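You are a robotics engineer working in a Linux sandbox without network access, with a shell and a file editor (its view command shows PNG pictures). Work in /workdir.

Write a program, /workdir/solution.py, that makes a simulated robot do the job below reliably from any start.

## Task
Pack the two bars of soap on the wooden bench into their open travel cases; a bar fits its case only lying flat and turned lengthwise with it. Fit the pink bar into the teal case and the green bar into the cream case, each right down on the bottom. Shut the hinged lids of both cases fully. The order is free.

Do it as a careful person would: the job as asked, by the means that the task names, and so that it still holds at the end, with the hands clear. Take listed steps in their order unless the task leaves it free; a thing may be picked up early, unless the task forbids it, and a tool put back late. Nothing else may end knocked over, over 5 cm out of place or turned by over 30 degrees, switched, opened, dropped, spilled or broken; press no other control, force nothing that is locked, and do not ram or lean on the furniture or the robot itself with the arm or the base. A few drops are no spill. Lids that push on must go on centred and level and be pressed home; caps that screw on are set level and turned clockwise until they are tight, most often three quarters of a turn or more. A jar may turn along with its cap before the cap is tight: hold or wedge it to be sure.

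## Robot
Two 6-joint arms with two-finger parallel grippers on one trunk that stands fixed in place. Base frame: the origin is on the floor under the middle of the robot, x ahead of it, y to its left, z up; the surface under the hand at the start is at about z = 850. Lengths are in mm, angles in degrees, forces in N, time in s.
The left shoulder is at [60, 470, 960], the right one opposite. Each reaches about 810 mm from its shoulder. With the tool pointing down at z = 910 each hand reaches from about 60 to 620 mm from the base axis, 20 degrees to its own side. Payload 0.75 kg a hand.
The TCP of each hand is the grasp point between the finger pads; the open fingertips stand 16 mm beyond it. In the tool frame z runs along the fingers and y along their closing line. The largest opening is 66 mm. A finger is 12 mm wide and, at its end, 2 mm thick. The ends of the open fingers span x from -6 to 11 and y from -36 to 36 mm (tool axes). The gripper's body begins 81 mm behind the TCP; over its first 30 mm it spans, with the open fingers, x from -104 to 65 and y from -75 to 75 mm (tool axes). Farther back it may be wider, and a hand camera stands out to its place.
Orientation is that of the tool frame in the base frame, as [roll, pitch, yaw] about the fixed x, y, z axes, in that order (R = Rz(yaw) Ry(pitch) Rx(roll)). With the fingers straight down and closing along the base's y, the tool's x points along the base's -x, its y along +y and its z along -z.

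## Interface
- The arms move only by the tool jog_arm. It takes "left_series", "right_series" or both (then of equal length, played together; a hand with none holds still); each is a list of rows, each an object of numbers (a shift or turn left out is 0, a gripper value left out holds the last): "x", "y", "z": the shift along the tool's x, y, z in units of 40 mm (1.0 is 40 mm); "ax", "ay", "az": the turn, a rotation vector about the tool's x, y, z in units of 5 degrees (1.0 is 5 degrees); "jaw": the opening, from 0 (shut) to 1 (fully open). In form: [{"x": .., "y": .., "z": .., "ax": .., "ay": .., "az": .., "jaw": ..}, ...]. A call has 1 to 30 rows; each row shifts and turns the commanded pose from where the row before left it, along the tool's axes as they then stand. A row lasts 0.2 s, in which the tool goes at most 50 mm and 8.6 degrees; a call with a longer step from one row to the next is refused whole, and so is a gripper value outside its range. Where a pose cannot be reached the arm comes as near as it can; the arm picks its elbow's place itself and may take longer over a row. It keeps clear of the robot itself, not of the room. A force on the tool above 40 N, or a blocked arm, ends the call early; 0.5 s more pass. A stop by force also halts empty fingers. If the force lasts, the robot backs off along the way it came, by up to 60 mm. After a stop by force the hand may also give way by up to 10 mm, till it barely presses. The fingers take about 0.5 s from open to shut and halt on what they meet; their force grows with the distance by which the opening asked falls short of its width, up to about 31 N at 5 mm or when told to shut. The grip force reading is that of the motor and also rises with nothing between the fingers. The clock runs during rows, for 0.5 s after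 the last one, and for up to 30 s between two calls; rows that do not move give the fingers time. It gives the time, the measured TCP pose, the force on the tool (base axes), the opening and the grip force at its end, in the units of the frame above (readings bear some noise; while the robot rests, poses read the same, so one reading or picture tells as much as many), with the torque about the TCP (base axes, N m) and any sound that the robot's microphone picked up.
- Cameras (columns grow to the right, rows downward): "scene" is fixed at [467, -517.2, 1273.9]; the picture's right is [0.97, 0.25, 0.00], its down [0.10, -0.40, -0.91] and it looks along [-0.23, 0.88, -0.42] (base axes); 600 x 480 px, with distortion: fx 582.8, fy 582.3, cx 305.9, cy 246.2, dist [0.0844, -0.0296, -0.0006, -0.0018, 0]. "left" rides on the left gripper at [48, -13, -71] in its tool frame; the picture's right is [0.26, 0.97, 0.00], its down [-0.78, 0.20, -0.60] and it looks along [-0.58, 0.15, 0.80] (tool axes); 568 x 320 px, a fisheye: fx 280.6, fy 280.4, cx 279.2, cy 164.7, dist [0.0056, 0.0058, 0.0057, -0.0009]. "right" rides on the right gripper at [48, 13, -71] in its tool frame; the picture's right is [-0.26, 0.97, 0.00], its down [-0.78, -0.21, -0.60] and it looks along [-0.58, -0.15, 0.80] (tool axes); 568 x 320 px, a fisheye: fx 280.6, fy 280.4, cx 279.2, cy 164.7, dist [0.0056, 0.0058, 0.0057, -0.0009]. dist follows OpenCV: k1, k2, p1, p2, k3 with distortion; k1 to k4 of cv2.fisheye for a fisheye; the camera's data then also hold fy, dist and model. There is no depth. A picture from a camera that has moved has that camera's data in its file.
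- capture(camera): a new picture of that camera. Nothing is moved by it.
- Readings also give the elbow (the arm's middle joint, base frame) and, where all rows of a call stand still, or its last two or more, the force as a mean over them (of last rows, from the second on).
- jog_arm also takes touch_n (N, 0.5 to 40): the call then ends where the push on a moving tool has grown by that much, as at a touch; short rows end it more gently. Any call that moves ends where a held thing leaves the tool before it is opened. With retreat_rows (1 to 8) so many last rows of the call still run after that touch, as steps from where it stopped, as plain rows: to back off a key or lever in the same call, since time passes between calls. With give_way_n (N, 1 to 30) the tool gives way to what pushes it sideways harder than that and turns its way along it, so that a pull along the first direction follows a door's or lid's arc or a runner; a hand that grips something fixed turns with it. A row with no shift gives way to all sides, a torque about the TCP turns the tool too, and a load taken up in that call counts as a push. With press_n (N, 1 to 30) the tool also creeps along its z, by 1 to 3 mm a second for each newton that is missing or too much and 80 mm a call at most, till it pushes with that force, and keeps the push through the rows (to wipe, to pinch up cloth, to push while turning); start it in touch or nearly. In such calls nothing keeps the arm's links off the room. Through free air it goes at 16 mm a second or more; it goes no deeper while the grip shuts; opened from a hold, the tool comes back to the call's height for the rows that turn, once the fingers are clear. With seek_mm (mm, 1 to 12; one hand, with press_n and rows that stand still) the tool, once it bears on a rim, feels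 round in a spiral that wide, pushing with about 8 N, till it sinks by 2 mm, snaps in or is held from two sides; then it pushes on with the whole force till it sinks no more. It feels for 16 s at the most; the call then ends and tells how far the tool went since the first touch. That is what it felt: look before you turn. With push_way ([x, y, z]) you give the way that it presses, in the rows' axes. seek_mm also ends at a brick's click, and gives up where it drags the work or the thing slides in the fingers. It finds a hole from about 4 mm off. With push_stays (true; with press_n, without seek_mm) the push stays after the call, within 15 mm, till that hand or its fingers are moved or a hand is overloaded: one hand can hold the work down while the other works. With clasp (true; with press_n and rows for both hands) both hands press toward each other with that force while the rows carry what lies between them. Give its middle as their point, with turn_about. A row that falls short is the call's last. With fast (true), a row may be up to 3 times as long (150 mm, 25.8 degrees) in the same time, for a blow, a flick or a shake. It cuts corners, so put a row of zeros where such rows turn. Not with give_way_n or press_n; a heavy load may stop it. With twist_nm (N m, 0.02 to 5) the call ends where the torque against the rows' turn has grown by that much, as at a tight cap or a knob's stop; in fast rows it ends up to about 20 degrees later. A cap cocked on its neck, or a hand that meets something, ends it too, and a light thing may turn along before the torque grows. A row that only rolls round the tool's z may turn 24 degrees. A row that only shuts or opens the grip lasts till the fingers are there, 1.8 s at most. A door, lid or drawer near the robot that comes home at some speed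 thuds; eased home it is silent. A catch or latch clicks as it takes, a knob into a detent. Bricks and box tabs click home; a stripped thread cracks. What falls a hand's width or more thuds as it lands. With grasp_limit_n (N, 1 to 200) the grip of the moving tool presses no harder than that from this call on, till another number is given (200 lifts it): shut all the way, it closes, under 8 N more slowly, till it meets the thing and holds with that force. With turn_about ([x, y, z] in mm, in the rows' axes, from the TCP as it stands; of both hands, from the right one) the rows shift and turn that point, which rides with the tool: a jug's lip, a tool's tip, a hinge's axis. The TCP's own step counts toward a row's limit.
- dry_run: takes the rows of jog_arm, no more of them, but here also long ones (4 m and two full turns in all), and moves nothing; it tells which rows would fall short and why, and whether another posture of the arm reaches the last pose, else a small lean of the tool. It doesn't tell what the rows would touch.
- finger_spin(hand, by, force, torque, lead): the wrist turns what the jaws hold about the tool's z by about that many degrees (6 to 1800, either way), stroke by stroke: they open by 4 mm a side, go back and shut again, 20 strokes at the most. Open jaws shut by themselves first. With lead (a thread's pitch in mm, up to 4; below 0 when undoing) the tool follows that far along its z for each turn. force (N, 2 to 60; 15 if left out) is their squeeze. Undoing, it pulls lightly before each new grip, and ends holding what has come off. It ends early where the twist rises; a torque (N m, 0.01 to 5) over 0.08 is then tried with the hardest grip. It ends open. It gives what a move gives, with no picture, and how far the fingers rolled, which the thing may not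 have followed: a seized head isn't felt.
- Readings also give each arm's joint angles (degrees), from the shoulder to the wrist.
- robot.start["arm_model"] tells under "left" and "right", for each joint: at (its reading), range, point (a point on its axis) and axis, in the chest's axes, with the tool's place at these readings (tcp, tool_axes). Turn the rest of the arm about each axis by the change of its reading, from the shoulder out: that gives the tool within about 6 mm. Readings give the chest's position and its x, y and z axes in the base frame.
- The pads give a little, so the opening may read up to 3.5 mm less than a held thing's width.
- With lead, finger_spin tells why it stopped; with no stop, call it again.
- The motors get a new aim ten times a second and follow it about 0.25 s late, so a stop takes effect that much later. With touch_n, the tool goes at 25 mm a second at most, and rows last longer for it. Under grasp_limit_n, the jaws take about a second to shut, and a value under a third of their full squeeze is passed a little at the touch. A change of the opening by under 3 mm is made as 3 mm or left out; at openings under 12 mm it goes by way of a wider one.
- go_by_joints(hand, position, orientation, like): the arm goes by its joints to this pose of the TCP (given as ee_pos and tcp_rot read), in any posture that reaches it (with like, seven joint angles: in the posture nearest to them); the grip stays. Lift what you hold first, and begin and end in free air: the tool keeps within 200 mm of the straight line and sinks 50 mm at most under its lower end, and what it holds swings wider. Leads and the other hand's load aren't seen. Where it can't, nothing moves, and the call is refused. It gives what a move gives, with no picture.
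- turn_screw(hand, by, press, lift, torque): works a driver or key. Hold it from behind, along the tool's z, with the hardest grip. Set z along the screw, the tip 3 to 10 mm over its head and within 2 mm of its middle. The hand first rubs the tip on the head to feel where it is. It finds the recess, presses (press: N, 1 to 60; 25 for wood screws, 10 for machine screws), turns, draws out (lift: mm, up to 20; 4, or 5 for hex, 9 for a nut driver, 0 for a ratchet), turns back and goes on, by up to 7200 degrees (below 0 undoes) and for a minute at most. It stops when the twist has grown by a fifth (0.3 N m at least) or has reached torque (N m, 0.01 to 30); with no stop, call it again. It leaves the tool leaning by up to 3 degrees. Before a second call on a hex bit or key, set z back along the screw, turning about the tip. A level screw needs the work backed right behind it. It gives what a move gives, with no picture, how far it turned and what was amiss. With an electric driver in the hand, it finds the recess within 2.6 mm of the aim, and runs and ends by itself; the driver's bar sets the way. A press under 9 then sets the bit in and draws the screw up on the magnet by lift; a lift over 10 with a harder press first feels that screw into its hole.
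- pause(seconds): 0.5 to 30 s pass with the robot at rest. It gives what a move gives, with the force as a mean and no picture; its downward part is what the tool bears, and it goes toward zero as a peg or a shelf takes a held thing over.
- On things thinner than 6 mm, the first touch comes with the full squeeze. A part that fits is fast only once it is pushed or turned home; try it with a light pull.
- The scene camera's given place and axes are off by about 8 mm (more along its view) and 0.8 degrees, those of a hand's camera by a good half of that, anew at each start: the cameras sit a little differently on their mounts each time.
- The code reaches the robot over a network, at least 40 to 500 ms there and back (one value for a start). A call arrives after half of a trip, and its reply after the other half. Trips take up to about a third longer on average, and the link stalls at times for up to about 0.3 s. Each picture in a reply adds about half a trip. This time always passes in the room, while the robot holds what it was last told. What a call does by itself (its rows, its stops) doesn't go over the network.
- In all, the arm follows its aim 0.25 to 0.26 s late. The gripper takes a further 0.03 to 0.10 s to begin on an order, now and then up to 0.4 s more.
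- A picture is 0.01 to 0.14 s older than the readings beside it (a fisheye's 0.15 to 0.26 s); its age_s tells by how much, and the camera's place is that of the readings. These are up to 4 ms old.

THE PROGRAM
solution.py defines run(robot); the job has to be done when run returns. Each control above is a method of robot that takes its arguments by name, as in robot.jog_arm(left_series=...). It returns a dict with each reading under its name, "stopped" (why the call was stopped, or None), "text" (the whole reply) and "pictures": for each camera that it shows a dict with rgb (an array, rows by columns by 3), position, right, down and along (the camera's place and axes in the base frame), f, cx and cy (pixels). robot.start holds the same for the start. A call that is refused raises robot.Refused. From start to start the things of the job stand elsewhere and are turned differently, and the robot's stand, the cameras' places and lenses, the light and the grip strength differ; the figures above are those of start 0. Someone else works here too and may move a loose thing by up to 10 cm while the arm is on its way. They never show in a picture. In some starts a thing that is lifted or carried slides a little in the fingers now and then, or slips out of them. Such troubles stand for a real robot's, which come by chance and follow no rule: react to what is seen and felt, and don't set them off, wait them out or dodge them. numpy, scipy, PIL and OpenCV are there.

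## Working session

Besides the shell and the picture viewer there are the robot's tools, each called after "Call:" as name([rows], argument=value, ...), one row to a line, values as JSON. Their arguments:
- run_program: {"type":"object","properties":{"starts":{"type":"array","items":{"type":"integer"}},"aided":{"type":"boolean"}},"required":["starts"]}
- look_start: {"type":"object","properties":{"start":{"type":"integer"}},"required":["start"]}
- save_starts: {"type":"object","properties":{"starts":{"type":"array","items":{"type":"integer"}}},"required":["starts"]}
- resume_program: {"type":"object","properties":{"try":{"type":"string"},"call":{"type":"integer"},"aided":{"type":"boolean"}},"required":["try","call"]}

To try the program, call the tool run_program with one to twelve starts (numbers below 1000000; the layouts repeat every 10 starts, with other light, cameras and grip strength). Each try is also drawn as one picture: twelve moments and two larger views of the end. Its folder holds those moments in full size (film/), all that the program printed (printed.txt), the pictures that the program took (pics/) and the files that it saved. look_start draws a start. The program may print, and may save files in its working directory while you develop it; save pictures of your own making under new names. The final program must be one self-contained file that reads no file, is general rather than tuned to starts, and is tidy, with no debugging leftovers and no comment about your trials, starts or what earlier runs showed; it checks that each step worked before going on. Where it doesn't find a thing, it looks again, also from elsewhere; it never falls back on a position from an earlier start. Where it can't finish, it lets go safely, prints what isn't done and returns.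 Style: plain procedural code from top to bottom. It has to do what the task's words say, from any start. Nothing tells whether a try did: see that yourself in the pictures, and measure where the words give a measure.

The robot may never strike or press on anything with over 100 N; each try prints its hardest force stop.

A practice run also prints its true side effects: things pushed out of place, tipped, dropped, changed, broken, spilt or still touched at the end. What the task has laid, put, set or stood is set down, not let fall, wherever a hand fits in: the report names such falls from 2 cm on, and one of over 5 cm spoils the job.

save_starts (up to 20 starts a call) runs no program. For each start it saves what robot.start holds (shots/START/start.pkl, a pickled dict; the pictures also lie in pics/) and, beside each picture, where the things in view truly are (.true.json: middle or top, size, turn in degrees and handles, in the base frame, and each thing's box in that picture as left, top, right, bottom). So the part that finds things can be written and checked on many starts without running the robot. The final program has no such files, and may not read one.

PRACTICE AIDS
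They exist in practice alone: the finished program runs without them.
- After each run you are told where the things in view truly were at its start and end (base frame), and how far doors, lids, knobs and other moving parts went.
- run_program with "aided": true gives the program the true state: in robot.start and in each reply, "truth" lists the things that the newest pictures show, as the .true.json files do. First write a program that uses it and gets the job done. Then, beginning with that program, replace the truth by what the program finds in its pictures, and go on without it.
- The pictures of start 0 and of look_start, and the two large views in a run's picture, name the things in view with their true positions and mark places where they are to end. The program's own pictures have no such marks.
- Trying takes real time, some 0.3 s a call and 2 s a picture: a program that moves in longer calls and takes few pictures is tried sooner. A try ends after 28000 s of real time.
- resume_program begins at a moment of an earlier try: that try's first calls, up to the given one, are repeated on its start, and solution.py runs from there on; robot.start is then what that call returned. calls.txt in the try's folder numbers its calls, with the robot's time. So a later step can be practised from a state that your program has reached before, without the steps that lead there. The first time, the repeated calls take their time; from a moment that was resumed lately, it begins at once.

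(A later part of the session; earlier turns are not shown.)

Call:
run_program(starts=[0])

```text
start 0: the program ran to its end; ended at 141 s after 115 calls; force stops 0; side effects: none; picture: runs/003_start0/film.png
truly, at the start (base frame, mm): soap bar middle [371.0, 390.0, 863.0], turned -125.0 degrees; soap case top [422.0, 261.0, 854.0], turned -87.0 degrees; soap case lid middle [476.0, 264.0, 905.0], turned to 125.3 degrees (shut 0.0, open 130.0); soap bar middle [338.0, -53.0, 863.0], turned 29.0 degrees; soap case top [401.0, 53.0, 854.0], turned 32.0 degrees; soap case lid middle [372.0, 98.0, 905.0], turned to 125.3 degrees (shut 0.0, open 130.0); soap case middle [401.0, 53.0, 865.0], turned 32.0 degrees; soap case middle [422.0, 261.0, 865.0], turned -87.0 degrees; crusher lever middle [655.0, -50.0, 968.0], turned to 85.0 degrees (shut 0.0, open 85.0); sponge middle [560.0, -210.0, 866.0]; vitamin tablet middle [534.0, 222.0, 857.0], turned -90.0 degrees; vitamin tablet middle [534.0, 242.0, 857.0], turned -90.0 degrees; vitamin tablet middle [534.0, 262.0, 857.0], turned -90.0 degrees; tablet dish middle [545.0, 242.0, 857.0], turned -90.0 degrees; vitamin tablet middle [556.0, 222.0, 857.0], turned -90.0 degrees; vitamin tablet middle [556.0, 242.0, 857.0], turned -90.0 degrees
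truly, at the end (base frame, mm): soap bar middle [371.0, 390.0, 863.0], turned -125.0 degrees; soap case top [422.0, 261.0, 854.0], turned -87.0 degrees; soap case lid middle [476.0, 264.0, 905.0], turned to 125.3 degrees (shut 0.0, open 130.0); soap bar middle [338.0, -53.0, 863.0], turned 29.0 degrees; soap case top [401.0, 53.0, 854.0], turned 32.0 degrees; soap case lid middle [372.0, 98.0, 905.0], turned to 125.3 degrees (shut 0.0, open 130.0); sponge middle [560.0, -210.0, 866.0]; soap case middle [401.0, 53.0, 865.0], turned 32.0 degrees; nail brush middle [560.0, -300.0, 867.0], turned 5.0 degrees; soap case middle [422.0, 261.0, 865.0], turned -87.0 degrees; crusher lever middle [655.0, -50.0, 968.0], turned to 85.0 degrees (shut 0.0, open 85.0); rinse cup middle [560.0, -410.0, 893.0], turned -90.0 degrees; vitamin tablet middle [534.0, 222.0, 857.0], turned -90.0 degrees; vitamin tablet middle [534.0, 242.0, 857.0], turned -90.0 degrees; vitamin tablet middle [534.0, 262.0, 857.0], turned -90.0 degrees; tablet dish middle [545.0, 242.0, 857.0], turned -90.0 degrees
truly, parts that move: soap case lid turns from 0 (shut) to 130 (open) degrees: 125.3 at the start, 125.3 to 125.3 on the way, 125.3 at the end; soap case lid turns from 0 (shut) to 130 (open) degrees: 125.3 at the start, 125.3 to 125.3 on the way, 125.3 at the end; crusher lever turns from 0 (shut) to 85 (open) degrees: 85 at the start, 85 to 85 on the way, 85 at the end
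  -11. ] rot [-1.2  1.2 -0.1] F [8.4, 10.0, 3.9] [48.3, 16.8, 0.0, 81.2, 0.1, 83.8, 48.3] None
[0, -2, 0]/1           t 126.1 err [ -0.6   1.  -12.4] rot [-1.3  1.3 -0.1] F [9.1, 11.0, 3.5] [48.1, 16.7, 0.0, 81.5, 0.1, 83.6, 48.1] None
[0, -2, 0]/1           t 126.9 err [ -0.8   1.1 -15.4] rot [-1.6  1.5 -0.1] F [10.9, 13.0, 3.5] [48.0, 16.7, 0.0, 82.1, 0.1, 83.4, 48.0] None
[0, -2, 0]/1           t 127.7 err [  0.2   1.6 -16.3] rot [-1.7  1.6 -0.1] F [10.8, 14.3, 3.0] [47.7, 16.7, 0.0, 82.3, 0.1, 83.3, 47.8] None
[0, -2, 0]/1           t 128.4 err [ -0.5   1.3 -17.6] rot [-1.8  1.7 -0.1] F [12.3, 15.5, 2.5] [47.6, 16.5, 0.0, 82.9, 0.1, 83.1, 47.6] None
[0, -2, 0]/1           t 129.2 err [ -0.9   1.2 -16.9] rot [-1.8  1.7 -0.1] F [11.8, 13.9, 2.3] [47.4, 16.1, 0.0, 83.2, 0.1, 83.1, 47.5] None
[0, -2, 0]/1           t 130.0 err [ -0.5   1.1 -16.9] rot [-1.8  1.7 -0.1] F [12.0, 15.1, 2.3] [47.2, 15.8, 0.0, 83.7, 0.1, 83.0, 47.3] None
[0, -2, 0]/1           t 130.8 err [ -0.2   1.2 -16.8] rot [-1.7  1.7 -0.1] F [13.4, 14.4, 2.6] [47.0, 15.6, 0.0, 84.0, 0.1, 82.9, 47.1] None
[0, -2, 0]/1           t 131.6 err [ -0.3   1.4 -16.4] rot [-1.7  1.7 -0.1] F [12.0, 13.5, 2.3] [46.8, 15.3, 0.0, 84.3, 0.1, 82.8, 46.9] None
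[0, 2, 0]/1            t 132.4 err [ -0.2  -0.6 -16.3] rot [-1.7  1.7 -0.1] F [7.8, 7.7, -0.9] [46.8, 15.3, 0.0, 84.4, 0.1, 82.7, 46.9] None
[0, 2, 0]/1            t 133.2 err [ -0.5  -2.2 -16.2] rot [-1.7  1.7 -0.1] F [0.7, 0.0, -3.9] [46.9, 15.3, 0.0, 84.4, 0.1, 82.7, 46.9] None
[0, 2, 0]/1            t 134.1 err [ -0.4  -2.6 -14.5] rot [-1.4  1.4 -0.1] F [-3.6, -5.2, -6.1] [47.0, 15.3, 0.0, 84.1, 0.1, 82.7, 47.0] None
[0, 2, 0]/1            t 134.8 err [  0.2  -2.8 -12.9] rot [-1.2  1.2 -0.1] F [-5.5, -7.0, -5.7] [47.2, 15.3, 0.0, 83.7, 0.1, 82.7, 47.2] None
[0, 2, 0]/1            t 135.6 err [-0.1 -2.3 -9.8] rot [-0.9  1.  -0.1] F [-7.0, -9.5, -5.9] [47.4, 15.3, 0.0, 83.1, 0.1, 83.0, 47.4] None
[0, 2, 0]/1            t 136.4 err [ 0.  -2.6 -7.2] rot [-0.7  0.8 -0.1] F [-9.7, -11.3, -5.8] [47.5, 15.3, 0.0, 82.6, 0.1, 83.2, 47.6] None

[0, 0, 0]/5            t 138.1 err [-0.4 -1.9 -6.9] rot [-0.7  0.7 -0.1] F [-5.6, -6.7, -3.4] [47.6, 15.3, 0.0, 82.5, 0.1, 83.2, 47.6] None
[0, 0, 0]/5            t 139.7 err [-0.4 -1.7 -6.7] rot [-0.7  0.7  0. ] F [-4.7, -6.6, -2.8] [47.7, 15.3, 0.0, 82.5, 0.1, 83.2, 47.6] None
[0, 0, 0]/5            t 141.2 err [-0.4 -1.6 -6.6] rot [-0.7  0.7  0. ] F [-5.3, -5.5, -2.2] [47.7, 15.3, 0.0, 82.5, 0.1, 83.2, 47.6] None
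```

```bash
cd /workdir; cat runs/003_start0/printed.txt | cut -c1-200
```

```text
joints                 t   1.7 err [ -0.4   1.7 -17.7] rot [-1.8  1.5 -0.1] F [12.4, 15.3, 3.2] [48.0, 17.1, 0.0, 82.0, 0.0, 83.3, 48.1] None
[0, 0, 0]/1            t   2.5 err [ -0.7   1.2 -17.7] rot [-1.8  1.5 -0.1] F [12.7, 14.5, 2.1] [48.0, 17.0, 0.0, 82.2, 0.0, 83.2, 48.1] None
[0, 0, 0]/1            t   3.3 err [ -0.5   1.4 -17.7] rot [-1.8  1.5 -0.1] F [12.2, 13.0, 2.0] [48.0, 16.9, 0.0, 82.2, 0.0, 83.2, 48.1] None
[0, 0, 0]/1            t   4.1 err [ -0.5   1.3 -17.7] rot [-1.8  1.5 -0.1] F [11.6, 12.9, 1.7] [48.0, 16.9, 0.0, 82.2, 0.0, 83.2, 48.1] None
[0, 0, 30]/15          t   7.7 err [ -0.4   1.1 -20.7] rot [-2.   1.7 -0.1] F [0.4, 1.3, -8.6] [48.0, 16.5, 0.0, 77.7, -0.1, 88.5, 48.0] None
[0, 0, -30]/15         t  11.3 err [  0.1   0.5 -11.9] rot [-1.4  1.2 -0.1] F [9.7, 10.5, 3.4] [47.9, 16.4, 0.0, 81.8, 0.0, 83.6, 47.9] None
[0, 0, -30]/15         t  14.9 err [-0.6 -0.2 -5. ] rot [-0.7  0.6 -0.1] F [3.8, 4.5, 5.5] [47.9, 16.4, 0.0, 86.3, 0.0, 78.2, 47.9] None
[0, 0, 30]/15          t  18.5 err [ -1.6  -1.3 -17.1] rot [-1.7  1.5 -0.1] F [-2.1, -2.7, -7.8] [47.8, 16.4, 0.0, 82.9, 0.0, 83.0, 47.9] None
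[30, 0, 0]/15          t  22.1 err [-2.1 -0.5 -6.2] rot [-0.6  0.6 -0.1] F [-13.4, -11.0, -6.0] [45.1, 19.2, 0.0, 76.5, 0.0, 85.1, 45.2] None
[-30, 0, 0]/15         t  25.7 err [  1.9  -0.9 -17.4] rot [-1.9  1.7 -0.1] F [12.7, 13.6, 2.4] [47.5, 17.1, 0.0, 81.9, 0.0, 83.6, 47.6] None
[-30, 0, 0]/15         t  29.4 err [  2.   -0.1 -15.9] rot [-1.8  1.5 -0.1] F [12.1, 13.3, 2.0] [50.7, 13.3, 0.0, 87.3, 0.1, 81.9, 50.7] None
[30, 0, 0]/15          t  33.0 err [-2.9 -0.5 -5.6] rot [-0.5  0.5 -0.1] F [-11.5, -11.4, -4.2] [48.0, 14.9, 0.0, 82.8, 0.1, 83.0, 48.1] None
[0, 30, 0]/15          t  36.6 err [ 0.1 -2.3 -5.9] rot [-0.6  0.5  0. ] F [-10.0, -14.3, -5.8] [50.1, 19.6, 0.0, 75.9, 0.1, 85.3, 50.1] None
[0, -30, 0]/15         t  40.2 err [ -0.3   1.4 -17.2] rot [-1.8  1.7 -0.1] F [12.1, 15.3, 2.7] [47.9, 17.1, 0.0, 81.8, 0.1, 83.6, 47.9] None
[0, -30, 0]/15         t  43.8 err [  0.1   1.2 -15.6] rot [-1.7  1.7 -0.1] F [12.4, 13.5, 2.0] [45.1, 12.8, 0.0, 87.9, 0.1, 81.8, 45.1] None
[0, 30, 0]/15          t  47.4 err [-0.5 -2.9 -5.5] rot [-0.5  0.5 -0.1] F [-10.0, -12.7, -5.8] [47.6, 14.9, 0.0, 82.8, 0.1, 83.0, 47.6] None

[0, 0, 30]/5           t  49.0 err [-0.2 -1.9 -9. ] rot [-0.8  0.8 -0.1] F [-8.2, -9.8, -6.7] [47.6, 14.9, 0.0, 77.8, 0.1, 88.5, 47.6] None
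[0, 0, -30]/5          t  50.6 err [ 0.3 -1.1 -1.1] rot [-0.3  0.3 -0.1] F [1.9, 1.4, 6.0] [47.7, 14.9, 0.0, 81.9, 0.1, 83.6, 47.7] None
[0, 0, -30]/5          t  52.2 err [ 0.4 -1.2 -0.9] rot [-0.2  0.3 -0.1] F [1.5, 1.1, 5.4] [47.7, 15.9, 0.0, 86.4, 0.1, 78.2, 47.7] None
[0, 0, 30]/5           t  53.8 err [ -0.9  -1.9 -13.1] rot [-1.2  1.2 -0.1] F [-5.1, -7.0, -6.0] [47.7, 15.9, 0.0, 82.9, 0.1, 83.0, 47.7] None
[30, 0, 0]/5           t  55.4 err [-2.8 -1.1 -6.1] rot [-0.5  0.6 -0.1] F [-13.3, -11.8, -4.4] [45.1, 19.1, 0.0, 76.8, 0.1, 85.0, 45.2] None
[-30, 0, 0]/5          t  57.0 err [  2.   -0.6 -17.6] rot [-1.8  1.7 -0.1] F [13.5, 13.6, 4.0] [47.5, 17.1, 0.0, 81.9, 0.1, 83.5, 47.5] None
[-30, 0, 0]/5          t  58.6 err [  2.5  -1.  -15.6] rot [-1.8  1.5 -0.1] F [11.2, 13.6, 2.2] [50.5, 13.2, 0.0, 87.3, 0.1, 81.9, 50.5] None
[30, 0, 0]/5           t  60.2 err [-2.7 -1.  -5.7] rot [-0.5  0.5 -0.1] F [-11.7, -11.9, -5.1] [48.0, 14.9, 0.0, 82.9, 0.1, 83.0, 48.0] None
[0, 30, 0]/5           t  61.8 err [-0.2 -2.3 -5.1] rot [-0.6  0.5  0. ] F [-10.2, -13.7, -5.0] [50.2, 19.6, 0.0, 75.8, 0.1, 85.4, 50.1] None
[0, -30, 0]/5          t  63.4 err [ -0.6   2.4 -17.3] rot [-1.8  1.7 -0.1] F [13.2, 15.1, 1.8] [48.0, 17.2, 0.0, 81.8, 0.1, 83.6, 48.1] None
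[0, -30, 0]/5          t  65.0 err [  0.    1.6 -15.7] rot [-1.6  1.7 -0.1] F [11.1, 13.8, 2.0] [45.1, 12.8, 0.0, 87.8, 0.1, 81.8, 45.2] None
[0, 30, 0]/5           t  66.6 err [-0.7 -3.4 -5.2] rot [-0.5  0.5 -0.1] F [-10.4, -12.0, -5.1] [47.6, 14.8, 0.0, 82.9, 0.1, 83.1, 47.6] None

[0, 0, 30]/2           t  67.6 err [-0.1 -2.2 -8.7] rot [-0.8  0.8 -0.1] F [-8.4, -11.5, -6.5] [47.6, 14.8, 0.0, 77.8, 0.1, 88.5, 47.6] None
[0, 0, -30]/2          t  68.6 err [ 0.9 -0.8 -0.8] rot [-0.2  0.3 -0.1] F [-0.1, 1.1, 5.8] [47.6, 15.0, 0.0, 81.8, 0.1, 83.6, 47.6] None
[0, 0, -30]/2          t  69.5 err [ 0.1 -1.6 -0.8] rot [-0.2  0.3 -0.1] F [2.0, 0.7, 4.8] [47.6, 15.8, 0.0, 86.4, 0.1, 78.2, 47.6] None
[0, 0, 30]/2           t  70.5 err [ -0.5  -2.3 -13.2] rot [-1.2  1.2 -0.1] F [-4.6, -6.1, -6.3] [47.6, 15.8, 0.0, 83.0, 0.1, 82.9, 47.6] None
[30, 0, 0]/2           t  71.5 err [-2.5 -1.1 -5.9] rot [-0.5  0.6 -0.1] F [-12.1, -12.8, -6.2] [45.1, 19.1, 0.0, 76.7, 0.1, 85.0, 45.2] None
[-30, 0, 0]/2          t  72.5 err [  2.1   0.4 -17.9] rot [-1.8  1.7 -0.1] F [14.2, 13.4, 2.8] [47.6, 17.3, 0.0, 81.7, 0.1, 83.5, 47.6] None
[-30, 0, 0]/2          t  73.5 err [  2.6   0.5 -15.4] rot [-1.8  1.6 -0.1] F [11.4, 13.5, 2.1] [50.6, 13.4, 0.0, 87.0, 0.1, 82.0, 50.6] None
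[30, 0, 0]/2           t  74.5 err [-3.  -0.8 -5.5] rot [-0.5  0.5 -0.1] F [-11.0, -10.6, -5.9] [48.0, 14.8, 0.0, 82.9, 0.1, 83.0, 48.0] None
[0, 30, 0]/2           t  75.5 err [-0.8 -2.7 -5.4] rot [-0.6  0.5  0. ] F [-11.0, -14.0, -5.5] [50.2, 19.4, 0.0, 76.1, 0.1, 85.3, 50.1] None
[0, -30, 0]/2          t  76.5 err [ -0.9   2.7 -16.8] rot [-1.8  1.7 -0.1] F [12.1, 15.3, 2.8] [48.1, 17.2, 0.0, 81.7, 0.1, 83.6, 48.1] None
[0, -30, 0]/2          t  77.5 err [  0.3   2.4 -14.8] rot [-1.6  1.7 -0.1] F [11.9, 13.7, 2.3] [45.2, 12.9, 0.0, 87.5, 0.1, 81.9, 45.2] None
[0, 30, 0]/2           t  78.5 err [-1.5 -2.6 -5.5] rot [-0.5  0.5 -0.1] F [-10.1, -11.8, -4.4] [47.7, 14.8, 0.0, 83.0, 0.1, 83.0, 47.7] None

[0, 0, 2]/1            t  79.3 err [-1.4 -2.  -5.5] rot [-0.5  0.5 -0.1] F [-11.2, -12.3, -5.9] [47.7, 14.9, 0.0, 82.5, 0.1, 83.4, 47.7] None
[0, 0, 2]/1            t  80.1 err [-1.2 -1.8 -5.7] rot [-0.5  0.5 -0.1] F [-9.9, -11.0, -5.0] [47.7, 14.9, 0.0, 82.1, 0.1, 83.7, 47.7] None
[0, 0, 2]/1            t  81.0 err [-1.1 -1.7 -6. ] rot [-0.5  0.6 -0.1] F [-10.5, -12.4, -5.8] [47.7, 14.9, 0.0, 81.8, 0.1, 84.1, 47.7] None
[0, 0, 2]/1            t  81.8 err [-0.9 -1.4 -5.3] rot [-0.5  0.5 -0.1] F [-9.2, -12.5, -5.1] [47.7, 14.9, 0.0, 81.3, 0.1, 84.6, 47.7] None
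[0, 0, 2]/1            t  82.5 err [-1.3 -1.8 -7.1] rot [-0.6  0.7  0. ] F [-9.3, -10.0, -5.6] [47.8, 14.9, 0.0, 81.2, 0.1, 84.8, 47.7] None
[0, 0, 2]/1            t  83.4 err [-1.1 -1.7 -7.1] rot [-0.6  0.7  0. ] F [-9.7, -11.1, -6.0] [47.8, 14.9, 0.0, 80.8, 0.1, 85.2, 47.7] None
[0, 0, -2]/1           t  84.2 err [-1.1 -1.6 -5. ] rot [-0.7  0.7  0. ] F [-5.3, -5.4, 0.8] [47.8, 14.9, 0.0, 80.8, 0.1, 85.3, 47.7] None
[0, 0, -2]/1           t  85.0 err [-0.5 -0.6 -3.1] rot [-0.5  0.5  0. ] F [-0.7, -0.3, 3.6] [47.8, 14.9, 0.0, 80.8, 0.1, 85.0, 47.7] None
[0, 0, -2]/1           t  85.8 err [ 0.2 -0.1 -1.6] rot [-0.3  0.3  0. ] F [1.3, 1.3, 6.1] [47.8, 14.9, 0.0, 80.9, 0.1, 84.6, 47.7] None
[0, 0, -2]/1           t  86.5 err [-0.3 -0.6 -2.9] rot [-0.4  0.4  0. ] F [1.8, 3.1, 6.4] [47.8, 15.0, 0.0, 81.5, 0.1, 84.2, 47.7] None
[0, 0, -2]/1           t  87.4 err [-0.2 -0.6 -2.2] rot [-0.3  0.4  0. ] F [1.7, 2.0, 6.3] [47.8, 15.0, 0.0, 81.7, 0.1, 83.8, 47.7] None
[0, 0, -2]/1           t  88.2 err [-0.1 -0.3 -1.8] rot [-0.2  0.3  0. ] F [1.4, 1.7, 5.7] [47.8, 15.0, 0.0, 82.0, 0.1, 83.5, 47.7] None
[0, 0, -2]/1           t  89.0 err [-0.3 -0.9 -1.6] rot [-0.3  0.4 -0.1] F [1.1, 2.8, 6.0] [47.8, 15.0, 0.0, 82.3, 0.1, 83.2, 47.7] None
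[0, 0, -2]/1           t  89.8 err [-0.5 -0.9 -1.8] rot [-0.3  0.3 -0.1] F [1.7, 2.4, 5.2] [47.8, 15.0, 0.0, 82.7, 0.1, 82.7, 47.7] None
[0, 0, -2]/1           t  90.6 err [-0.1 -0.3 -1.7] rot [-0.2  0.3  0. ] F [1.8, 1.1, 6.5] [47.8, 15.1, 0.0, 82.9, 0.1, 82.3, 47.7] None
[0, 0, -2]/1           t  91.4 err [-0.5 -0.7 -1.6] rot [-0.3  0.3  0. ] F [1.1, 0.3, 5.9] [47.8, 15.1, 0.0, 83.3, 0.1, 82.1, 47.7] None
[0, 0, -2]/1           t  92.2 err [-0.1 -0.4 -1.4] rot [-0.3  0.3  0. ] F [1.2, 1.4, 5.5] [47.8, 15.3, 0.0, 83.4, 0.1, 81.7, 47.7] None
[0, 0, -2]/1           t  93.0 err [-0.3 -0.5 -0.9] rot [-0.3  0.3  0. ] F [1.8, 1.0, 6.6] [47.8, 15.3, 0.0, 83.7, 0.1, 81.4, 47.7] None
[0, 0, 2]/1            t  93.8 err [-0.3 -0.5 -3.1] rot [-0.3  0.3 -0.1] F [-3.5, -4.7, 0.9] [47.8, 15.3, 0.0, 83.7, 0.1, 81.4, 47.7] None
[0, 0, 2]/1            t  94.6 err [-0.6 -1.2 -5.4] rot [-0.4  0.5 -0.1] F [-8.8, -9.3, -3.6] [47.8, 15.3, 0.0, 83.7, 0.1, 81.7, 47.7] None
[0, 0, 2]/1            t  95.4 err [-1.4 -1.7 -7.2] rot [-0.6  0.7 -0.1] F [-9.2, -10.7, -5.0] [47.8, 15.3, 0.0, 83.7, 0.1, 81.9, 47.7] None
[0, 0, 2]/1            t  96.2 err [-1.4 -2.  -7.8] rot [-0.7  0.7 -0.1] F [-9.1, -9.3, -6.3] [47.8, 15.3, 0.0, 83.4, 0.1, 82.3, 47.7] None
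[0, 0, 2]/1            t  97.0 err [-1.7 -1.8 -8.2] rot [-0.8  0.8 -0.1] F [-8.7, -9.4, -4.9] [47.8, 15.3, 0.0, 83.1, 0.1, 82.7, 47.7] None
[0, 0, 2]/1            t  97.8 err [-1.2 -1.6 -8.3] rot [-0.8  0.8 -0.1] F [-6.8, -9.8, -5.8] [47.8, 15.3, 0.0, 82.7, 0.1, 83.1, 47.7] None

[2, 0, 0]/1            t  98.6 err [-2.4 -0.6 -6.1] rot [-0.6  0.6  0. ] F [-11.1, -10.4, -5.1] [47.8, 15.3, 0.0, 82.3, 0.1, 83.2, 47.7] None
[2, 0, 0]/1            t  99.4 err [-3.1 -0.3 -5.4] rot [-0.5  0.6 -0.1] F [-10.5, -11.4, -5.9] [47.7, 15.4, 0.0, 82.0, 0.1, 83.3, 47.7] None
[2, 0, 0]/1            t 100.2 err [-2.7 -1.1 -5.8] rot [-0.5  0.6 -0.1] F [-11.8, -11.5, -7.0] [47.3, 15.7, 0.0, 81.7, 0.1, 83.4, 47.4] None
[2, 0, 0]/1            t 101.0 err [-3.  -1.  -5.3] rot [-0.5  0.6 -0.1] F [-10.7, -11.4, -5.4] [47.2, 15.9, 0.0, 81.4, 0.1, 83.6, 47.3] None
[2, 0, 0]/1            t 101.8 err [-2.5 -1.  -4.9] rot [-0.5  0.5 -0.1] F [-11.9, -11.2, -5.2] [46.9, 16.2, 0.0, 80.8, 0.1, 83.7, 47.0] None
[2, 0, 0]/1            t 102.6 err [-2.9 -0.8 -5.1] rot [-0.5  0.5 -0.1] F [-12.3, -11.9, -4.4] [46.8, 16.4, 0.0, 80.5, 0.1, 83.8, 46.9] None
[-2, 0, 0]/1           t 103.4 err [-0.8 -0.7 -5.1] rot [-0.5  0.5 -0.1] F [-6.2, -5.6, -0.8] [46.8, 16.5, 0.0, 80.5, 0.1, 83.8, 46.9] None
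[-2, 0, 0]/1           t 104.2 err [ 1.2 -0.7 -5.2] rot [-0.5  0.5 -0.1] F [4.7, 3.7, 5.0] [46.8, 16.5, 0.0, 80.5, 0.1, 83.8, 46.9] None
[-2, 0, 0]/1           t 105.1 err [ 1.7 -1.4 -6.9] rot [-0.7  0.7 -0.1] F [5.9, 4.2, 5.0] [46.9, 16.5, 0.0, 80.8, 0.1, 83.8, 46.9] None
[-2, 0, 0]/1           t 105.9 err [ 1.6 -0.8 -8.9] rot [-0.9  0.9 -0.1] F [6.7, 7.3, 4.6] [47.2, 16.5, 0.0, 81.2, 0.1, 83.7, 47.2] None
[-2, 0, 0]/1           t 106.7 err [  1.4  -0.4 -10.7] rot [-1.1  1.1 -0.1] F [8.8, 7.5, 4.1] [47.4, 16.5, 0.0, 81.5, 0.1, 83.6, 47.4] None
[-2, 0, 0]/1           t 107.5 err [  0.8  -0.2 -12.5] rot [-1.3  1.3 -0.1] F [9.7, 9.5, 4.3] [47.7, 16.5, 0.0, 81.9, 0.1, 83.5, 47.7] None
[-2, 0, 0]/1           t 108.3 err [  1.6  -0.5 -13.8] rot [-1.5  1.5 -0.1] F [11.1, 11.1, 3.4] [47.8, 16.5, 0.0, 82.2, 0.1, 83.5, 47.8] None
[-2, 0, 0]/1           t 109.1 err [  0.8   0.2 -15.8] rot [-1.8  1.7 -0.1] F [13.4, 13.7, 2.9] [48.1, 16.4, 0.0, 82.6, 0.1, 83.4, 48.1] None
[-2, 0, 0]/1           t 109.9 err [  1.4  -0.3 -17.1] rot [-1.8  1.7 -0.1] F [13.5, 14.7, 3.5] [48.2, 16.3, 0.0, 83.1, 0.1, 83.1, 48.2] None
[-2, 0, 0]/1           t 110.7 err [  1.9   0.3 -17.4] rot [-1.8  1.7 -0.1] F [14.3, 13.7, 2.4] [48.4, 16.2, 0.0, 83.3, 0.1, 83.0, 48.4] None
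[-2, 0, 0]/1           t 111.5 err [  1.7   0.9 -16.5] rot [-1.7  1.6 -0.1] F [13.5, 13.1, 1.3] [48.7, 15.9, 0.0, 83.6, 0.1, 83.0, 48.7] None
[-2, 0, 0]/1           t 112.2 err [  1.7   0.5 -16.2] rot [-1.8  1.7 -0.1] F [12.7, 14.1, 2.7] [48.8, 15.6, 0.0, 83.9, 0.1, 82.9, 48.8] None
[2, 0, 0]/1            t 113.0 err [ -0.3   0.6 -16.6] rot [-1.7  1.6 -0.1] F [10.4, 12.7, 0.8] [48.8, 15.6, 0.0, 84.0, 0.1, 82.8, 48.8] None
[2, 0, 0]/1            t 113.8 err [ -2.2   0.6 -16.4] rot [-1.7  1.6 -0.1] F [0.8, 2.4, -5.8] [48.8, 15.6, 0.0, 84.0, 0.1, 82.8, 48.8] None
[2, 0, 0]/1            t 114.7 err [ -2.2  -0.8 -16.1] rot [-1.6  1.5 -0.1] F [-3.4, -2.6, -7.2] [48.5, 15.5, 0.0, 84.0, 0.1, 82.8, 48.6] None
[2, 0, 0]/1            t 115.6 err [ -2.7  -0.6 -14.3] rot [-1.4  1.3 -0.1] F [-4.5, -4.2, -6.5] [48.4, 15.5, 0.0, 83.7, 0.1, 82.8, 48.4] None
[2, 0, 0]/1            t 116.4 err [ -2.4  -0.3 -11.6] rot [-1.1  1.1 -0.1] F [-6.8, -6.6, -6.4] [48.2, 15.5, 0.0, 83.1, 0.1, 82.9, 48.2] None
[2, 0, 0]/1            t 117.2 err [-2.   0.  -8.8] rot [-0.8  0.8 -0.1] F [-8.7, -8.4, -4.7] [48.0, 15.5, 0.0, 82.6, 0.1, 83.1, 48.0] None

[0, 2, 0]/1            t 118.0 err [-1.1 -1.4 -6.2] rot [-0.7  0.7 -0.1] F [-9.5, -10.3, -5.9] [48.0, 15.5, 0.0, 82.1, 0.1, 83.4, 48.0] None
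[0, 2, 0]/1            t 118.8 err [-1.  -2.4 -5.6] rot [-0.5  0.6 -0.1] F [-10.4, -12.3, -4.6] [48.0, 15.5, 0.0, 81.9, 0.1, 83.4, 48.0] None
[0, 2, 0]/1            t 119.5 err [-0.8 -2.7 -5. ] rot [-0.5  0.6  0. ] F [-10.7, -13.6, -5.4] [48.1, 15.8, 0.0, 81.4, 0.1, 83.6, 48.1] None
[0, 2, 0]/1            t 120.3 err [-0.1 -2.4 -5.4] rot [-0.5  0.6  0. ] F [-10.3, -13.6, -6.0] [48.3, 16.2, 0.0, 81.0, 0.1, 83.6, 48.3] None
[0, 2, 0]/1            t 121.2 err [-0.8 -2.8 -5.4] rot [-0.5  0.5  0. ] F [-10.4, -12.4, -5.2] [48.5, 16.4, 0.0, 80.7, 0.1, 83.7, 48.5] None
[0, 2, 0]/1            t 122.0 err [-0.8 -3.  -4.9] rot [-0.5  0.5 -0.1] F [-10.4, -12.9, -5.7] [48.7, 16.6, 0.0, 80.3, 0.1, 83.9, 48.7] None
[0, -2, 0]/1           t 122.9 err [-0.4 -0.2 -5.2] rot [-0.5  0.5 -0.1] F [2.5, 1.7, 3.6] [48.7, 16.8, 0.0, 80.1, 0.1, 83.9, 48.7] None
[0, -2, 0]/1           t 123.7 err [-0.8  0.7 -6.9] rot [-0.7  0.7 -0.1] F [4.4, 6.0, 5.2] [48.6, 16.8, 0.0, 80.3, 0.1, 83.9, 48.7] None
[0, -2, 0]/1           t 124.5 err [-0.7  1.1 -7.8] rot [-0.9  0.9 -0.1] F [6.1, 7.7, 3.5] [48.5, 16.8, 0.0, 80.6, 0.1, 83.9, 48.5] None
[0, -2, 0]/1           t 125.3 err [ -1.1   1.  -11. ] rot [-1.2  1.2 -0.1] F [8.4, 10.0, 3.9] [48.3, 16.8, 0.0, 81.2, 0.1, 83.8, 48.3] None
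[0, -2, 0]/1           t 126.1 err [ -0.6   1.  -12.4] rot [-1.3  1.3 -0.1] F [9.1, 11.0, 3.5] [48.1, 16.7, 0.0, 81.5, 0.1, 83.6, 48.1] None
[0, -2, 0]/1           t 126.9 err [ -0.8   1.1 -15.4] rot [-1.6  1.5 -0.1] F [10.9, 13.0, 3.5] [48.0, 16.7, 0.0, 82.1, 0.1, 83.4, 48.0] None
[0, -2, 0]/1           t 127.7 err [  0.2   1.6 -16.3] rot [-1.7  1.6 -0.1] F [10.8, 14.3, 3.0] [47.7, 16.7, 0.0, 82.3, 0.1, 83.3, 47.8] None
[0, -2, 0]/1           t 128.4 err [ -0.5   1.3 -17.6] rot [-1.8  1.7 -0.1] F [12.3, 15.5, 2.5] [47.6, 16.5, 0.0, 82.9, 0.1, 83.1, 47.6] None
[0, -2, 0]/1           t 129.2 err [ -0.9   1.2 -16.9] rot [-1.8  1.7 -0.1] F [11.8, 13.9, 2.3] [47.4, 16.1, 0.0, 83.2, 0.1, 83.1, 47.5] None
[0, -2, 0]/1           t 130.0 err [ -0.5   1.1 -16.9] rot [-1.8  1.7 -0.1] F [12.0, 15.1, 2.3] [47.2, 15.8, 0.0, 83.7, 0.1, 83.0, 47.3] None
[0, -2, 0]/1           t 130.8 err [ -0.2   1.2 -16.8] rot [-1.7  1.7 -0.1] F [13.4, 14.4, 2.6] [47.0, 15.6, 0.0, 84.0, 0.1, 82.9, 47.1] None
[0, -2, 0]/1           t 131.6 err [ -0.3   1.4 -16.4] rot [-1.7  1.7 -0.1] F [12.0, 13.5, 2.3] [46.8, 15.3, 0.0, 84.3, 0.1, 82.8, 46.9] None
[0, 2, 0]/1            t 132.4 err [ -0.2  -0.6 -16.3] rot [-1.7  1.7 -0.1] F [7.8, 7.7, -0.9] [46.8, 15.3, 0.0, 84.4, 0.1, 82.7, 46.9] None
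[0, 2, 0]/1            t 133.2 err [ -0.5  -2.2 -16.2] rot [-1.7  1.7 -0.1] F [0.7, 0.0, -3.9] [46.9, 15.3, 0.0, 84.4, 0.1, 82.7, 46.9] None
[0, 2, 0]/1            t 134.1 err [ -0.4  -2.6 -14.5] rot [-1.4  1.4 -0.1] F [-3.6, -5.2, -6.1] [47.0, 15.3, 0.0, 84.1, 0.1, 82.7, 47.0] None
[0, 2, 0]/1            t 134.8 err [  0.2  -2.8 -12.9] rot [-1.2  1.2 -0.1] F [-5.5, -7.0, -5.7] [47.2, 15.3, 0.0, 83.7, 0.1, 82.7, 47.2] None
[0, 2, 0]/1            t 135.6 err [-0.1 -2.3 -9.8] rot [-0.9  1.  -0.1] F [-7.0, -9.5, -5.9] [47.4, 15.3, 0.0, 83.1, 0.1, 83.0, 47.4] None
[0, 2, 0]/1            t 136.4 err [ 0.  -2.6 -7.2] rot [-0.7  0.8 -0.1] F [-9.7, -11.3, -5.8] [47.5, 15.3, 0.0, 82.6, 0.1, 83.2, 47.6] None

[0, 0, 0]/5            t 138.1 err [-0.4 -1.9 -6.9] rot [-0.7  0.7 -0.1] F [-5.6, -6.7, -3.4] [47.6, 15.3, 0.0, 82.5, 0.1, 83.2, 47.6] None
[0, 0, 0]/5            t 139.7 err [-0.4 -1.7 -6.7] rot [-0.7  0.7  0. ] F [-4.7, -6.6, -2.8] [47.7, 15.3, 0.0, 82.5, 0.1, 83.2, 47.6] None
[0, 0, 0]/5            t 141.2 err [-0.4 -1.6 -6.6] rot [-0.7  0.7  0. ] F [-5.3, -5.5, -2.2] [47.7, 15.3, 0.0, 82.5, 0.1, 83.2, 47.6] None
```

```bash
cd /workdir; cat > kin.py <<'E'
import numpy as np
from scipy.spatial.transform import Rotation as Rot
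J=[0,1,3,4,5,6]
def pose(p,R):
    T=np.eye(4); T[:3,:3]=R; T[:3,3]=p; return T
def rot(v): return Rot.from_rotvec(v).as_matrix()
def read_pose(r,h): return pose(r[h+'_ee_pos'],Rot.from_euler('xyz',r[h+'_tcp_rot'],degrees=True).as_matrix())
class Arm:
    def __init__(s,start,h):
        m=start['arm_model'][h]
        s.at=np.radians(np.array(m['at'])[J]); s.rng=np.radians(np.array(m['range'])[J])
        s.pt=np.array(m['point'])[J]+[0,0,960]; a=np.array(m['axis'])[J]; s.ax=a/np.linalg.norm(a,axis=1)[:,None]
        s.T0=pose(np.array(m['tcp'])+[0,0,960],Rot.from_matrix(np.array(m['tool_axes']).T).as_matrix())
    def fk(s,q):
        T=np.eye(4); P=[];A=[]
        for i in range(6):
            P.append(T[:3,:3]@s.pt[i]+T[:3,3]); A.append(T[:3,:3]@s.ax[i])
            R=rot(s.ax[i]*(q[i]-s.at[i])); T=T@pose(s.pt[i]-R@s.pt[i],R)
        T=T@s.T0; P=np.array(P);A=np.array(A)
        return T,np.vstack([np.cross(A,T[:3,3]-P).T,A.T])
    def ik(s,T,q):
        q=np.array(q,float)
        for i in range(50):
            F,Jc=s.fk(q)
            e=np.r_[T[:3,3]-F[:3,3],Rot.from_matrix(T[:3,:3]@F[:3,:3].T).as_rotvec()*200]
            if np.abs(e).max()<1e-3: break
            Jc[3:]*=200
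            d=np.linalg.solve(Jc.T@Jc+np.eye(6)*4,Jc.T@e)
            q+=d*min(1,0.3/np.abs(d).max())
        return q,np.abs(e).max()
E
cat > a1.py <<'E'
import pickle,numpy as np
from kin import *
np.set_printoptions(suppress=True,linewidth=200,precision=2)
st=pickle.load(open('shots/0/start.pkl','rb')); A=Arm(st,'right')
log=pickle.load(open('runs/003_start0/log.pkl','rb'))
R=Rot.from_euler('xyz',[180,0,180],degrees=True).as_matrix()
qp=None
for tag,cmd,r in log[:64]:
    q=np.radians(np.array(r['right_joint angles'])[J])
    qc,_=A.ik(pose(cmd,R),q); qm,_=A.ik(read_pose(r,'right'),q)
    F,Jc=A.fk(q)
    tau=Jc.T@np.r_[np.array(r['right_force'])/1000,r['right_moment']]
    print('%-18s'%tag,'q-qc',np.degrees(qm-qc),'dq',np.degrees(qm-qp) if qp is not None else '', 'tau',tau)
    qp=qm
E
python3 a1.py
```

```text
joints             q-qc [ 0.23  2.29  0.09 -0.09 -0.03  0.32] dq  tau [ 0.41 -0.64 -5.47  0.27 -3.59  0.03]
[0, 0, 0]/1        q-qc [ 0.21  2.18  0.25 -0.09 -0.09  0.3 ] dq [-0.01 -0.11  0.17 -0.   -0.05 -0.01] tau [ 0.07 -0.11 -5.    0.11 -3.46  0.05]
[0, 0, 0]/1        q-qc [ 0.21  2.23  0.17 -0.09 -0.06  0.3 ] dq [-0.    0.06 -0.08 -0.    0.03 -0.  ] tau [-0.22 -0.11 -4.63 -0.   -3.19  0.06]
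[0, 0, 0]/1        q-qc [ 0.2   2.22  0.19 -0.09 -0.07  0.29] dq [-0.01 -0.01  0.02 -0.   -0.01 -0.01] tau [-0.01 -0.05 -4.48  0.05 -3.15  0.02]
[0, 0, 30]/15      q-qc [ 0.17  2.18  0.81 -0.07 -0.37  0.24] dq [-0.03 -0.45 -4.52  0.01  5.25 -0.05] tau [ 0.26  3.43  1.87  0.13 -0.68 -0.01]
[0, 0, -30]/15     q-qc [ 0.06  1.66 -0.12 -0.05  0.3   0.15] dq [-0.11 -0.11  4.21  0.03 -4.88 -0.1 ] tau [-0.05 -0.72 -4.11 -0.12 -2.49 -0.02]
[0, 0, -30]/15     q-qc [ 0.05  0.71 -0.07 -0.02  0.28  0.15] dq [-0.    0.01  4.45  0.02 -5.39  0.  ] tau [ 0.09 -1.99 -2.8  -0.06 -0.81  0.  ]
[0, 0, 30]/15      q-qc [ 0.05  1.63  0.95 -0.02 -0.31  0.13] dq [ 0.   -0.05 -3.38 -0.    4.78 -0.02] tau [-0.1   2.92  2.74 -0.11  0.27 -0.01]
[30, 0, 0]/15      q-qc [ 0.14  0.35  0.67  0.   -0.17  0.24] dq [-2.73  2.9  -6.47  0.03  2.16 -2.71] tau [0.77 1.77 5.39 0.31 3.08 0.01]
[-30, 0, 0]/15     q-qc [-0.26  2.35 -0.05 -0.02  0.26 -0.18] dq [ 2.42 -2.17  5.46 -0.03 -1.59  2.39] tau [-0.01 -0.32 -4.98 -0.1  -3.39 -0.06]
[-30, 0, 0]/15     q-qc [-0.23  2.29 -0.11  0.02  0.17 -0.16] dq [ 3.11 -3.85  5.32  0.05 -1.68  3.11] tau [-0.36 -0.1  -4.84 -0.19 -3.26 -0.03]
[30, 0, 0]/15      q-qc [ 0.22  0.17  0.84  0.04 -0.3   0.32] dq [-2.63  1.67 -4.43  0.01  1.12 -2.61] tau [0.37 0.9  4.77 0.13 2.88 0.03]
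[0, 30, 0]/15      q-qc [-0.2   0.32  0.65 -0.   -0.19 -0.2 ] dq [ 2.12  4.73 -6.99 -0.04  2.33  2.03] tau [-0.62  1.66  5.32 -0.35  3.08 -0.05]
[0, -30, 0]/15     q-qc [ 0.13  2.33 -0.08  0.06  0.22  0.19] dq [-2.22 -2.57  6.08  0.06 -1.82 -2.15] tau [ 0.54 -0.4  -5.25  0.22 -3.54  0.01]
[0, -30, 0]/15     q-qc [ 0.1   2.27 -0.13  0.01  0.26  0.18] dq [-2.84 -4.27  5.9  -0.05 -1.7  -2.83] tau [ 0.26 -0.06 -4.92  0.13 -3.31  0.04]
[0, 30, 0]/15      q-qc [-0.23  0.13  0.87  0.03 -0.3  -0.13] dq [ 2.48  2.07 -4.96  0.03  1.19  2.51] tau [-0.46  1.57  5.22 -0.26  2.85 -0.04]
[0, 0, 30]/5       q-qc [-0.18  0.55  0.93  0.05 -0.35 -0.08] dq [ 0.05  0.   -5.08  0.02  5.5   0.05] tau [-0.16  1.77  4.37 -0.16  2.18 -0.07]
[0, 0, -30]/5      q-qc [-0.14  0.2  -0.07  0.02  0.3  -0.04] dq [ 0.04  0.06  4.14 -0.03 -4.91  0.04] tau [-0.18 -2.17 -2.   -0.12 -0.13 -0.02]
[0, 0, -30]/5      q-qc [-0.19  0.15 -0.05  0.09  0.24 -0.11] dq [-0.05  0.91  4.43  0.07 -5.42 -0.07] tau [-0.12 -1.97 -1.71 -0.15 -0.01 -0.04]
[0, 0, 30]/5       q-qc [-0.12  1.12  0.91  0.08 -0.33 -0.04] dq [ 0.07  0.   -3.45 -0.01  4.79  0.07] tau [-0.35  2.    3.51 -0.19  1.33 -0.05]
[30, 0, 0]/5       q-qc [ 0.12  0.11  1.01  0.07 -0.34  0.21] dq [-2.57  3.16 -6.09 -0.01  2.01 -2.56] tau [0.48 1.07 5.07 0.2  3.21 0.02]
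[-30, 0, 0]/5      q-qc [-0.27  2.36 -0.04  0.04  0.15 -0.2 ] dq [ 2.42 -1.92  5.14 -0.03 -1.52  2.4 ] tau [-0.27 -0.97 -5.54 -0.19 -3.46 -0.07]
[-30, 0, 0]/5      q-qc [-0.36  2.21 -0.05  0.02  0.19 -0.29] dq [ 2.99 -3.94  5.36 -0.02 -1.55  3.  ] tau [ 0.03 -0.1  -4.73  0.01 -3.12 -0.03]
[30, 0, 0]/5       q-qc [ 0.16  0.12  0.92  0.04 -0.34  0.25] dq [-2.56  1.71 -4.41  0.02  1.06 -2.54] tau [0.26 1.27 5.16 0.13 2.96 0.06]
[0, 30, 0]/5       q-qc [-0.17  0.26  0.58 -0.   -0.06 -0.17] dq [ 2.21  4.72 -7.14 -0.04  2.5   2.12] tau [-0.36  1.32  5.01 -0.25  3.04 -0.06]
[0, -30, 0]/5      q-qc [ 0.24  2.44 -0.22  0.07  0.25  0.31] dq [-2.13 -2.4   6.    0.06 -1.91 -2.07] tau [ 0.07  0.03 -5.11  0.04 -3.63  0.05]
[0, -30, 0]/5      q-qc [ 0.12  2.27 -0.11  0.08  0.17  0.18] dq [-2.94 -4.38  6.07  0.01 -1.83 -2.94] tau [ 0.72 -0.06 -4.73  0.36 -3.17  0.05]
[0, 30, 0]/5       q-qc [-0.25  0.03  0.96  0.03 -0.29 -0.16] dq [ 2.44  1.97 -4.88 -0.05  1.29  2.48] tau [-0.09  1.3   4.98 -0.17  2.82 -0.08]
[0, 0, 30]/2       q-qc [-0.21  0.52  0.92  0.05 -0.31 -0.12] dq [ 0.04  0.08 -5.19  0.02  5.54  0.04] tau [-0.65  1.63  4.65 -0.31  2.51 -0.01]
[0, 0, -30]/2      q-qc [-0.2   0.26 -0.23  0.09  0.31 -0.11] dq [ 0.01  0.16  4.    0.03 -4.94  0.01] tau [ 0.38 -2.16 -1.58  0.17  0.17 -0.03]
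[0, 0, -30]/2      q-qc [-0.19  0.05  0.08  0.09  0.22 -0.11] dq [ 0.01  0.75  4.71  0.   -5.46 -0.  ] tau [-0.42 -1.72 -1.56 -0.22 -0.03 -0.01]
[0, 0, 30]/2       q-qc [-0.19  1.11  0.94  0.08 -0.35 -0.12] dq [-0.    0.1  -3.55 -0.01  4.79 -0.  ] tau [-0.26  2.18  3.37 -0.12  1.15 -0.05]
[30, 0, 0]/2       q-qc [ 0.09  0.15  0.91  0.07 -0.28  0.18] dq [-2.53  3.21 -6.21 -0.01  2.08 -2.51] tau [-0.24  1.88  5.57 -0.06  3.19  0.04]
[-30, 0, 0]/2      q-qc [-0.19  2.53 -0.23  0.05  0.18 -0.12] dq [ 2.53 -1.79  5.04 -0.03 -1.55  2.51] tau [-0.58 -0.46 -5.28 -0.31 -3.54 -0.05]
[-30, 0, 0]/2      q-qc [-0.28  2.47 -0.47  0.1   0.41 -0.22] dq [ 3.   -3.84  5.13  0.05 -1.36  2.99] tau [-0.07 -0.12 -4.76 -0.1  -3.19 -0.03]
[30, 0, 0]/2       q-qc [ 0.21  0.11  0.9   0.04 -0.31  0.3 ] dq [-2.6   1.43 -4.   -0.06  0.88 -2.57] tau [ 0.48  1.67  5.07  0.19  2.7  -0.01]
[0, 30, 0]/2       q-qc [-0.14  0.13  0.85  0.   -0.19 -0.14] dq [ 2.19  4.6  -6.86 -0.04  2.34  2.1 ] tau [-0.22  1.56  5.39 -0.11  3.24 -0.01]
[0, -30, 0]/2      q-qc [ 0.3   2.43 -0.3   0.07  0.34  0.36] dq [-2.1  -2.28  5.66  0.07 -1.69 -2.04] tau [ 0.46 -0.4  -5.23  0.26 -3.49  0.06]
[0, -30, 0]/2      q-qc [ 0.17  2.38 -0.45  0.08  0.4   0.23] dq [-2.94 -4.25  5.81  0.01 -1.7  -2.95] tau [ 0.45 -0.16 -4.92  0.24 -3.26  0.04]
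[0, 30, 0]/2       q-qc [-0.1   0.05  1.    0.03 -0.34 -0.01] dq [ 2.55  1.87 -4.51 -0.05  1.02  2.58] tau [-0.16  1.01  4.68 -0.12  2.74 -0.04]
[0, 0, 2]/1        q-qc [-0.06  0.14  0.86  0.04 -0.29  0.04] dq [ 0.04  0.05 -0.46  0.    0.41  0.04] tau [ 0.06  1.62  5.39  0.01  2.99 -0.05]
[0, 0, 2]/1        q-qc [-0.06  0.19  0.82  0.04 -0.31  0.03] dq [-0.    0.01 -0.36 -0.    0.35 -0.  ] tau [-0.03  1.27  4.66 -0.01  2.63 -0.  ]
[0, 0, 2]/1        q-qc [-0.09  0.27  0.77  0.11 -0.26 -0.01] dq [-0.04  0.03 -0.38  0.07  0.41 -0.04] tau [-0.18  1.49  5.16 -0.12  2.87 -0.06]
[0, 0, 2]/1        q-qc [-0.05  0.27  0.63  0.04 -0.19  0.04] dq [ 0.04 -0.04 -0.47 -0.07  0.44  0.05] tau [-0.68  1.19  4.75 -0.33  2.72 -0.01]
[0, 0, 2]/1        q-qc [-0.09  0.33  0.89  0.11 -0.3  -0.1 ] dq [-0.03  0.03 -0.08  0.08  0.26 -0.14] tau [ 0.11  1.48  4.48  0.03  2.37 -0.03]
[0, 0, 2]/1        q-qc [-0.1   0.37  0.84  0.11 -0.29 -0.11] dq [-0.01  0.   -0.38 -0.    0.38 -0.01] tau [-0.16  1.52  4.76 -0.06  2.53  0.05]
[0, 0, -2]/1       q-qc [-0.06  0.4   0.39  0.05  0.2  -0.07] dq [ 0.04  0.06 -0.11 -0.07  0.12  0.05] tau [ 0.17 -0.47  1.71  0.04  1.73 -0.04]
[0, 0, -2]/1       q-qc [-0.02  0.39  0.03  0.03  0.29 -0.03] dq [ 0.04  0.03 -0.03 -0.01 -0.28  0.04] tau [ 0.15 -1.21 -0.54  0.05  0.52 -0.01]
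[0, 0, -2]/1       q-qc [-0.04  0.34 -0.18  0.02  0.27 -0.04] dq [-0.02 -0.02  0.12 -0.01 -0.38 -0.02] tau [ 0.   -2.19 -1.87 -0.04  0.   -0.04]
[0, 0, -2]/1       q-qc [-0.04  0.32  0.09  0.03  0.15 -0.04] dq [ 0.    0.03  0.59  0.01 -0.48 -0.  ] tau [ 0.3  -2.28 -2.38  0.12 -0.35  0.02]
[0, 0, -2]/1       q-qc [-0.08  0.27  0.03  0.09  0.19 -0.09] dq [-0.04 -0.01  0.26  0.07 -0.33 -0.05] tau [ 0.06 -2.25 -2.12  0.01 -0.15 -0.02]
[0, 0, -2]/1       q-qc [-0.06  0.23  0.02  0.09  0.1  -0.07] dq [ 0.02 -0.    0.31 -0.01 -0.45  0.02] tau [ 0.02 -1.98 -1.82 -0.01 -0.04  0.02]
[0, 0, -2]/1       q-qc [-0.09  0.21  0.01  0.1   0.27 -0.01] dq [-0.04  0.03  0.31  0.01 -0.19  0.06] tau [ 0.45 -2.14 -2.1   0.2  -0.2   0.01]
[0, 0, -2]/1       q-qc [-0.04  0.14  0.14  0.02  0.14  0.06] dq [ 0.05 -0.02  0.45 -0.07 -0.5   0.06] tau [ 0.15 -1.79 -1.88  0.06 -0.22  0.  ]
[0, 0, -2]/1       q-qc [-0.06  0.23 -0.    0.09  0.12 -0.07] dq [-0.02  0.14  0.16  0.07 -0.38 -0.13] tau [-0.27 -2.39 -2.06 -0.16 -0.05  0.01]
[0, 0, -2]/1       q-qc [-0.02  0.17  0.07  0.02  0.19 -0.03] dq [ 0.03 -0.01  0.38 -0.07 -0.3   0.04] tau [-0.28 -2.18 -1.64 -0.14  0.15  0.02]
[0, 0, -2]/1       q-qc [-0.04  0.26 -0.1   0.02  0.27 -0.04] dq [-0.01  0.15  0.13 -0.   -0.28 -0.01] tau [ 0.05 -1.96 -1.71 -0.01  0.   -0.03]
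[0, 0, -2]/1       q-qc [-0.02  0.2  -0.12  0.02  0.34 -0.03] dq [ 0.01  0.    0.28  0.   -0.29  0.01] tau [-0.27 -2.48 -2.11 -0.14 -0.06 -0.02]
[0, 0, 2]/1        q-qc [-0.02  0.27  0.21  0.02 -0.05  0.07] dq [-0.    0.01  0.03  0.   -0.04  0.1 ] tau [-0.25 -0.7   1.02 -0.13  1.01  0.01]
[0, 0, 2]/1        q-qc [-0.1   0.34  0.55  0.1  -0.26 -0.01] dq [-0.07  0.01  0.04  0.08  0.15 -0.08] tau [ 0.16  0.85  3.86  0.06  2.19 -0.04]
[0, 0, 2]/1        q-qc [-0.07  0.4   0.81  0.12 -0.3   0.01] dq [ 0.03  0.01 -0.05  0.01  0.32  0.02] tau [-0.15  1.4   4.58 -0.08  2.43 -0.01]
[0, 0, 2]/1        q-qc [-0.06  0.42  0.9   0.05 -0.33  0.02] dq [ 0.   -0.04 -0.22 -0.07  0.33  0.01] tau [ 0.24  1.98  4.68  0.12  2.22 -0.02]
[0, 0, 2]/1        q-qc [-0.02  0.51  0.85  0.06 -0.23  0.07] dq [ 0.04  0.04 -0.36  0.01  0.47  0.04] tau [ 0.08  1.37  4.21  0.03  2.19 -0.02]
[0, 0, 2]/1        q-qc [-0.05  0.59  0.74  0.06 -0.21  0.04] dq [-0.03  0.04 -0.43 -0.    0.39 -0.03] tau [-0.64  1.75  4.19 -0.32  1.97 -0.02]
```

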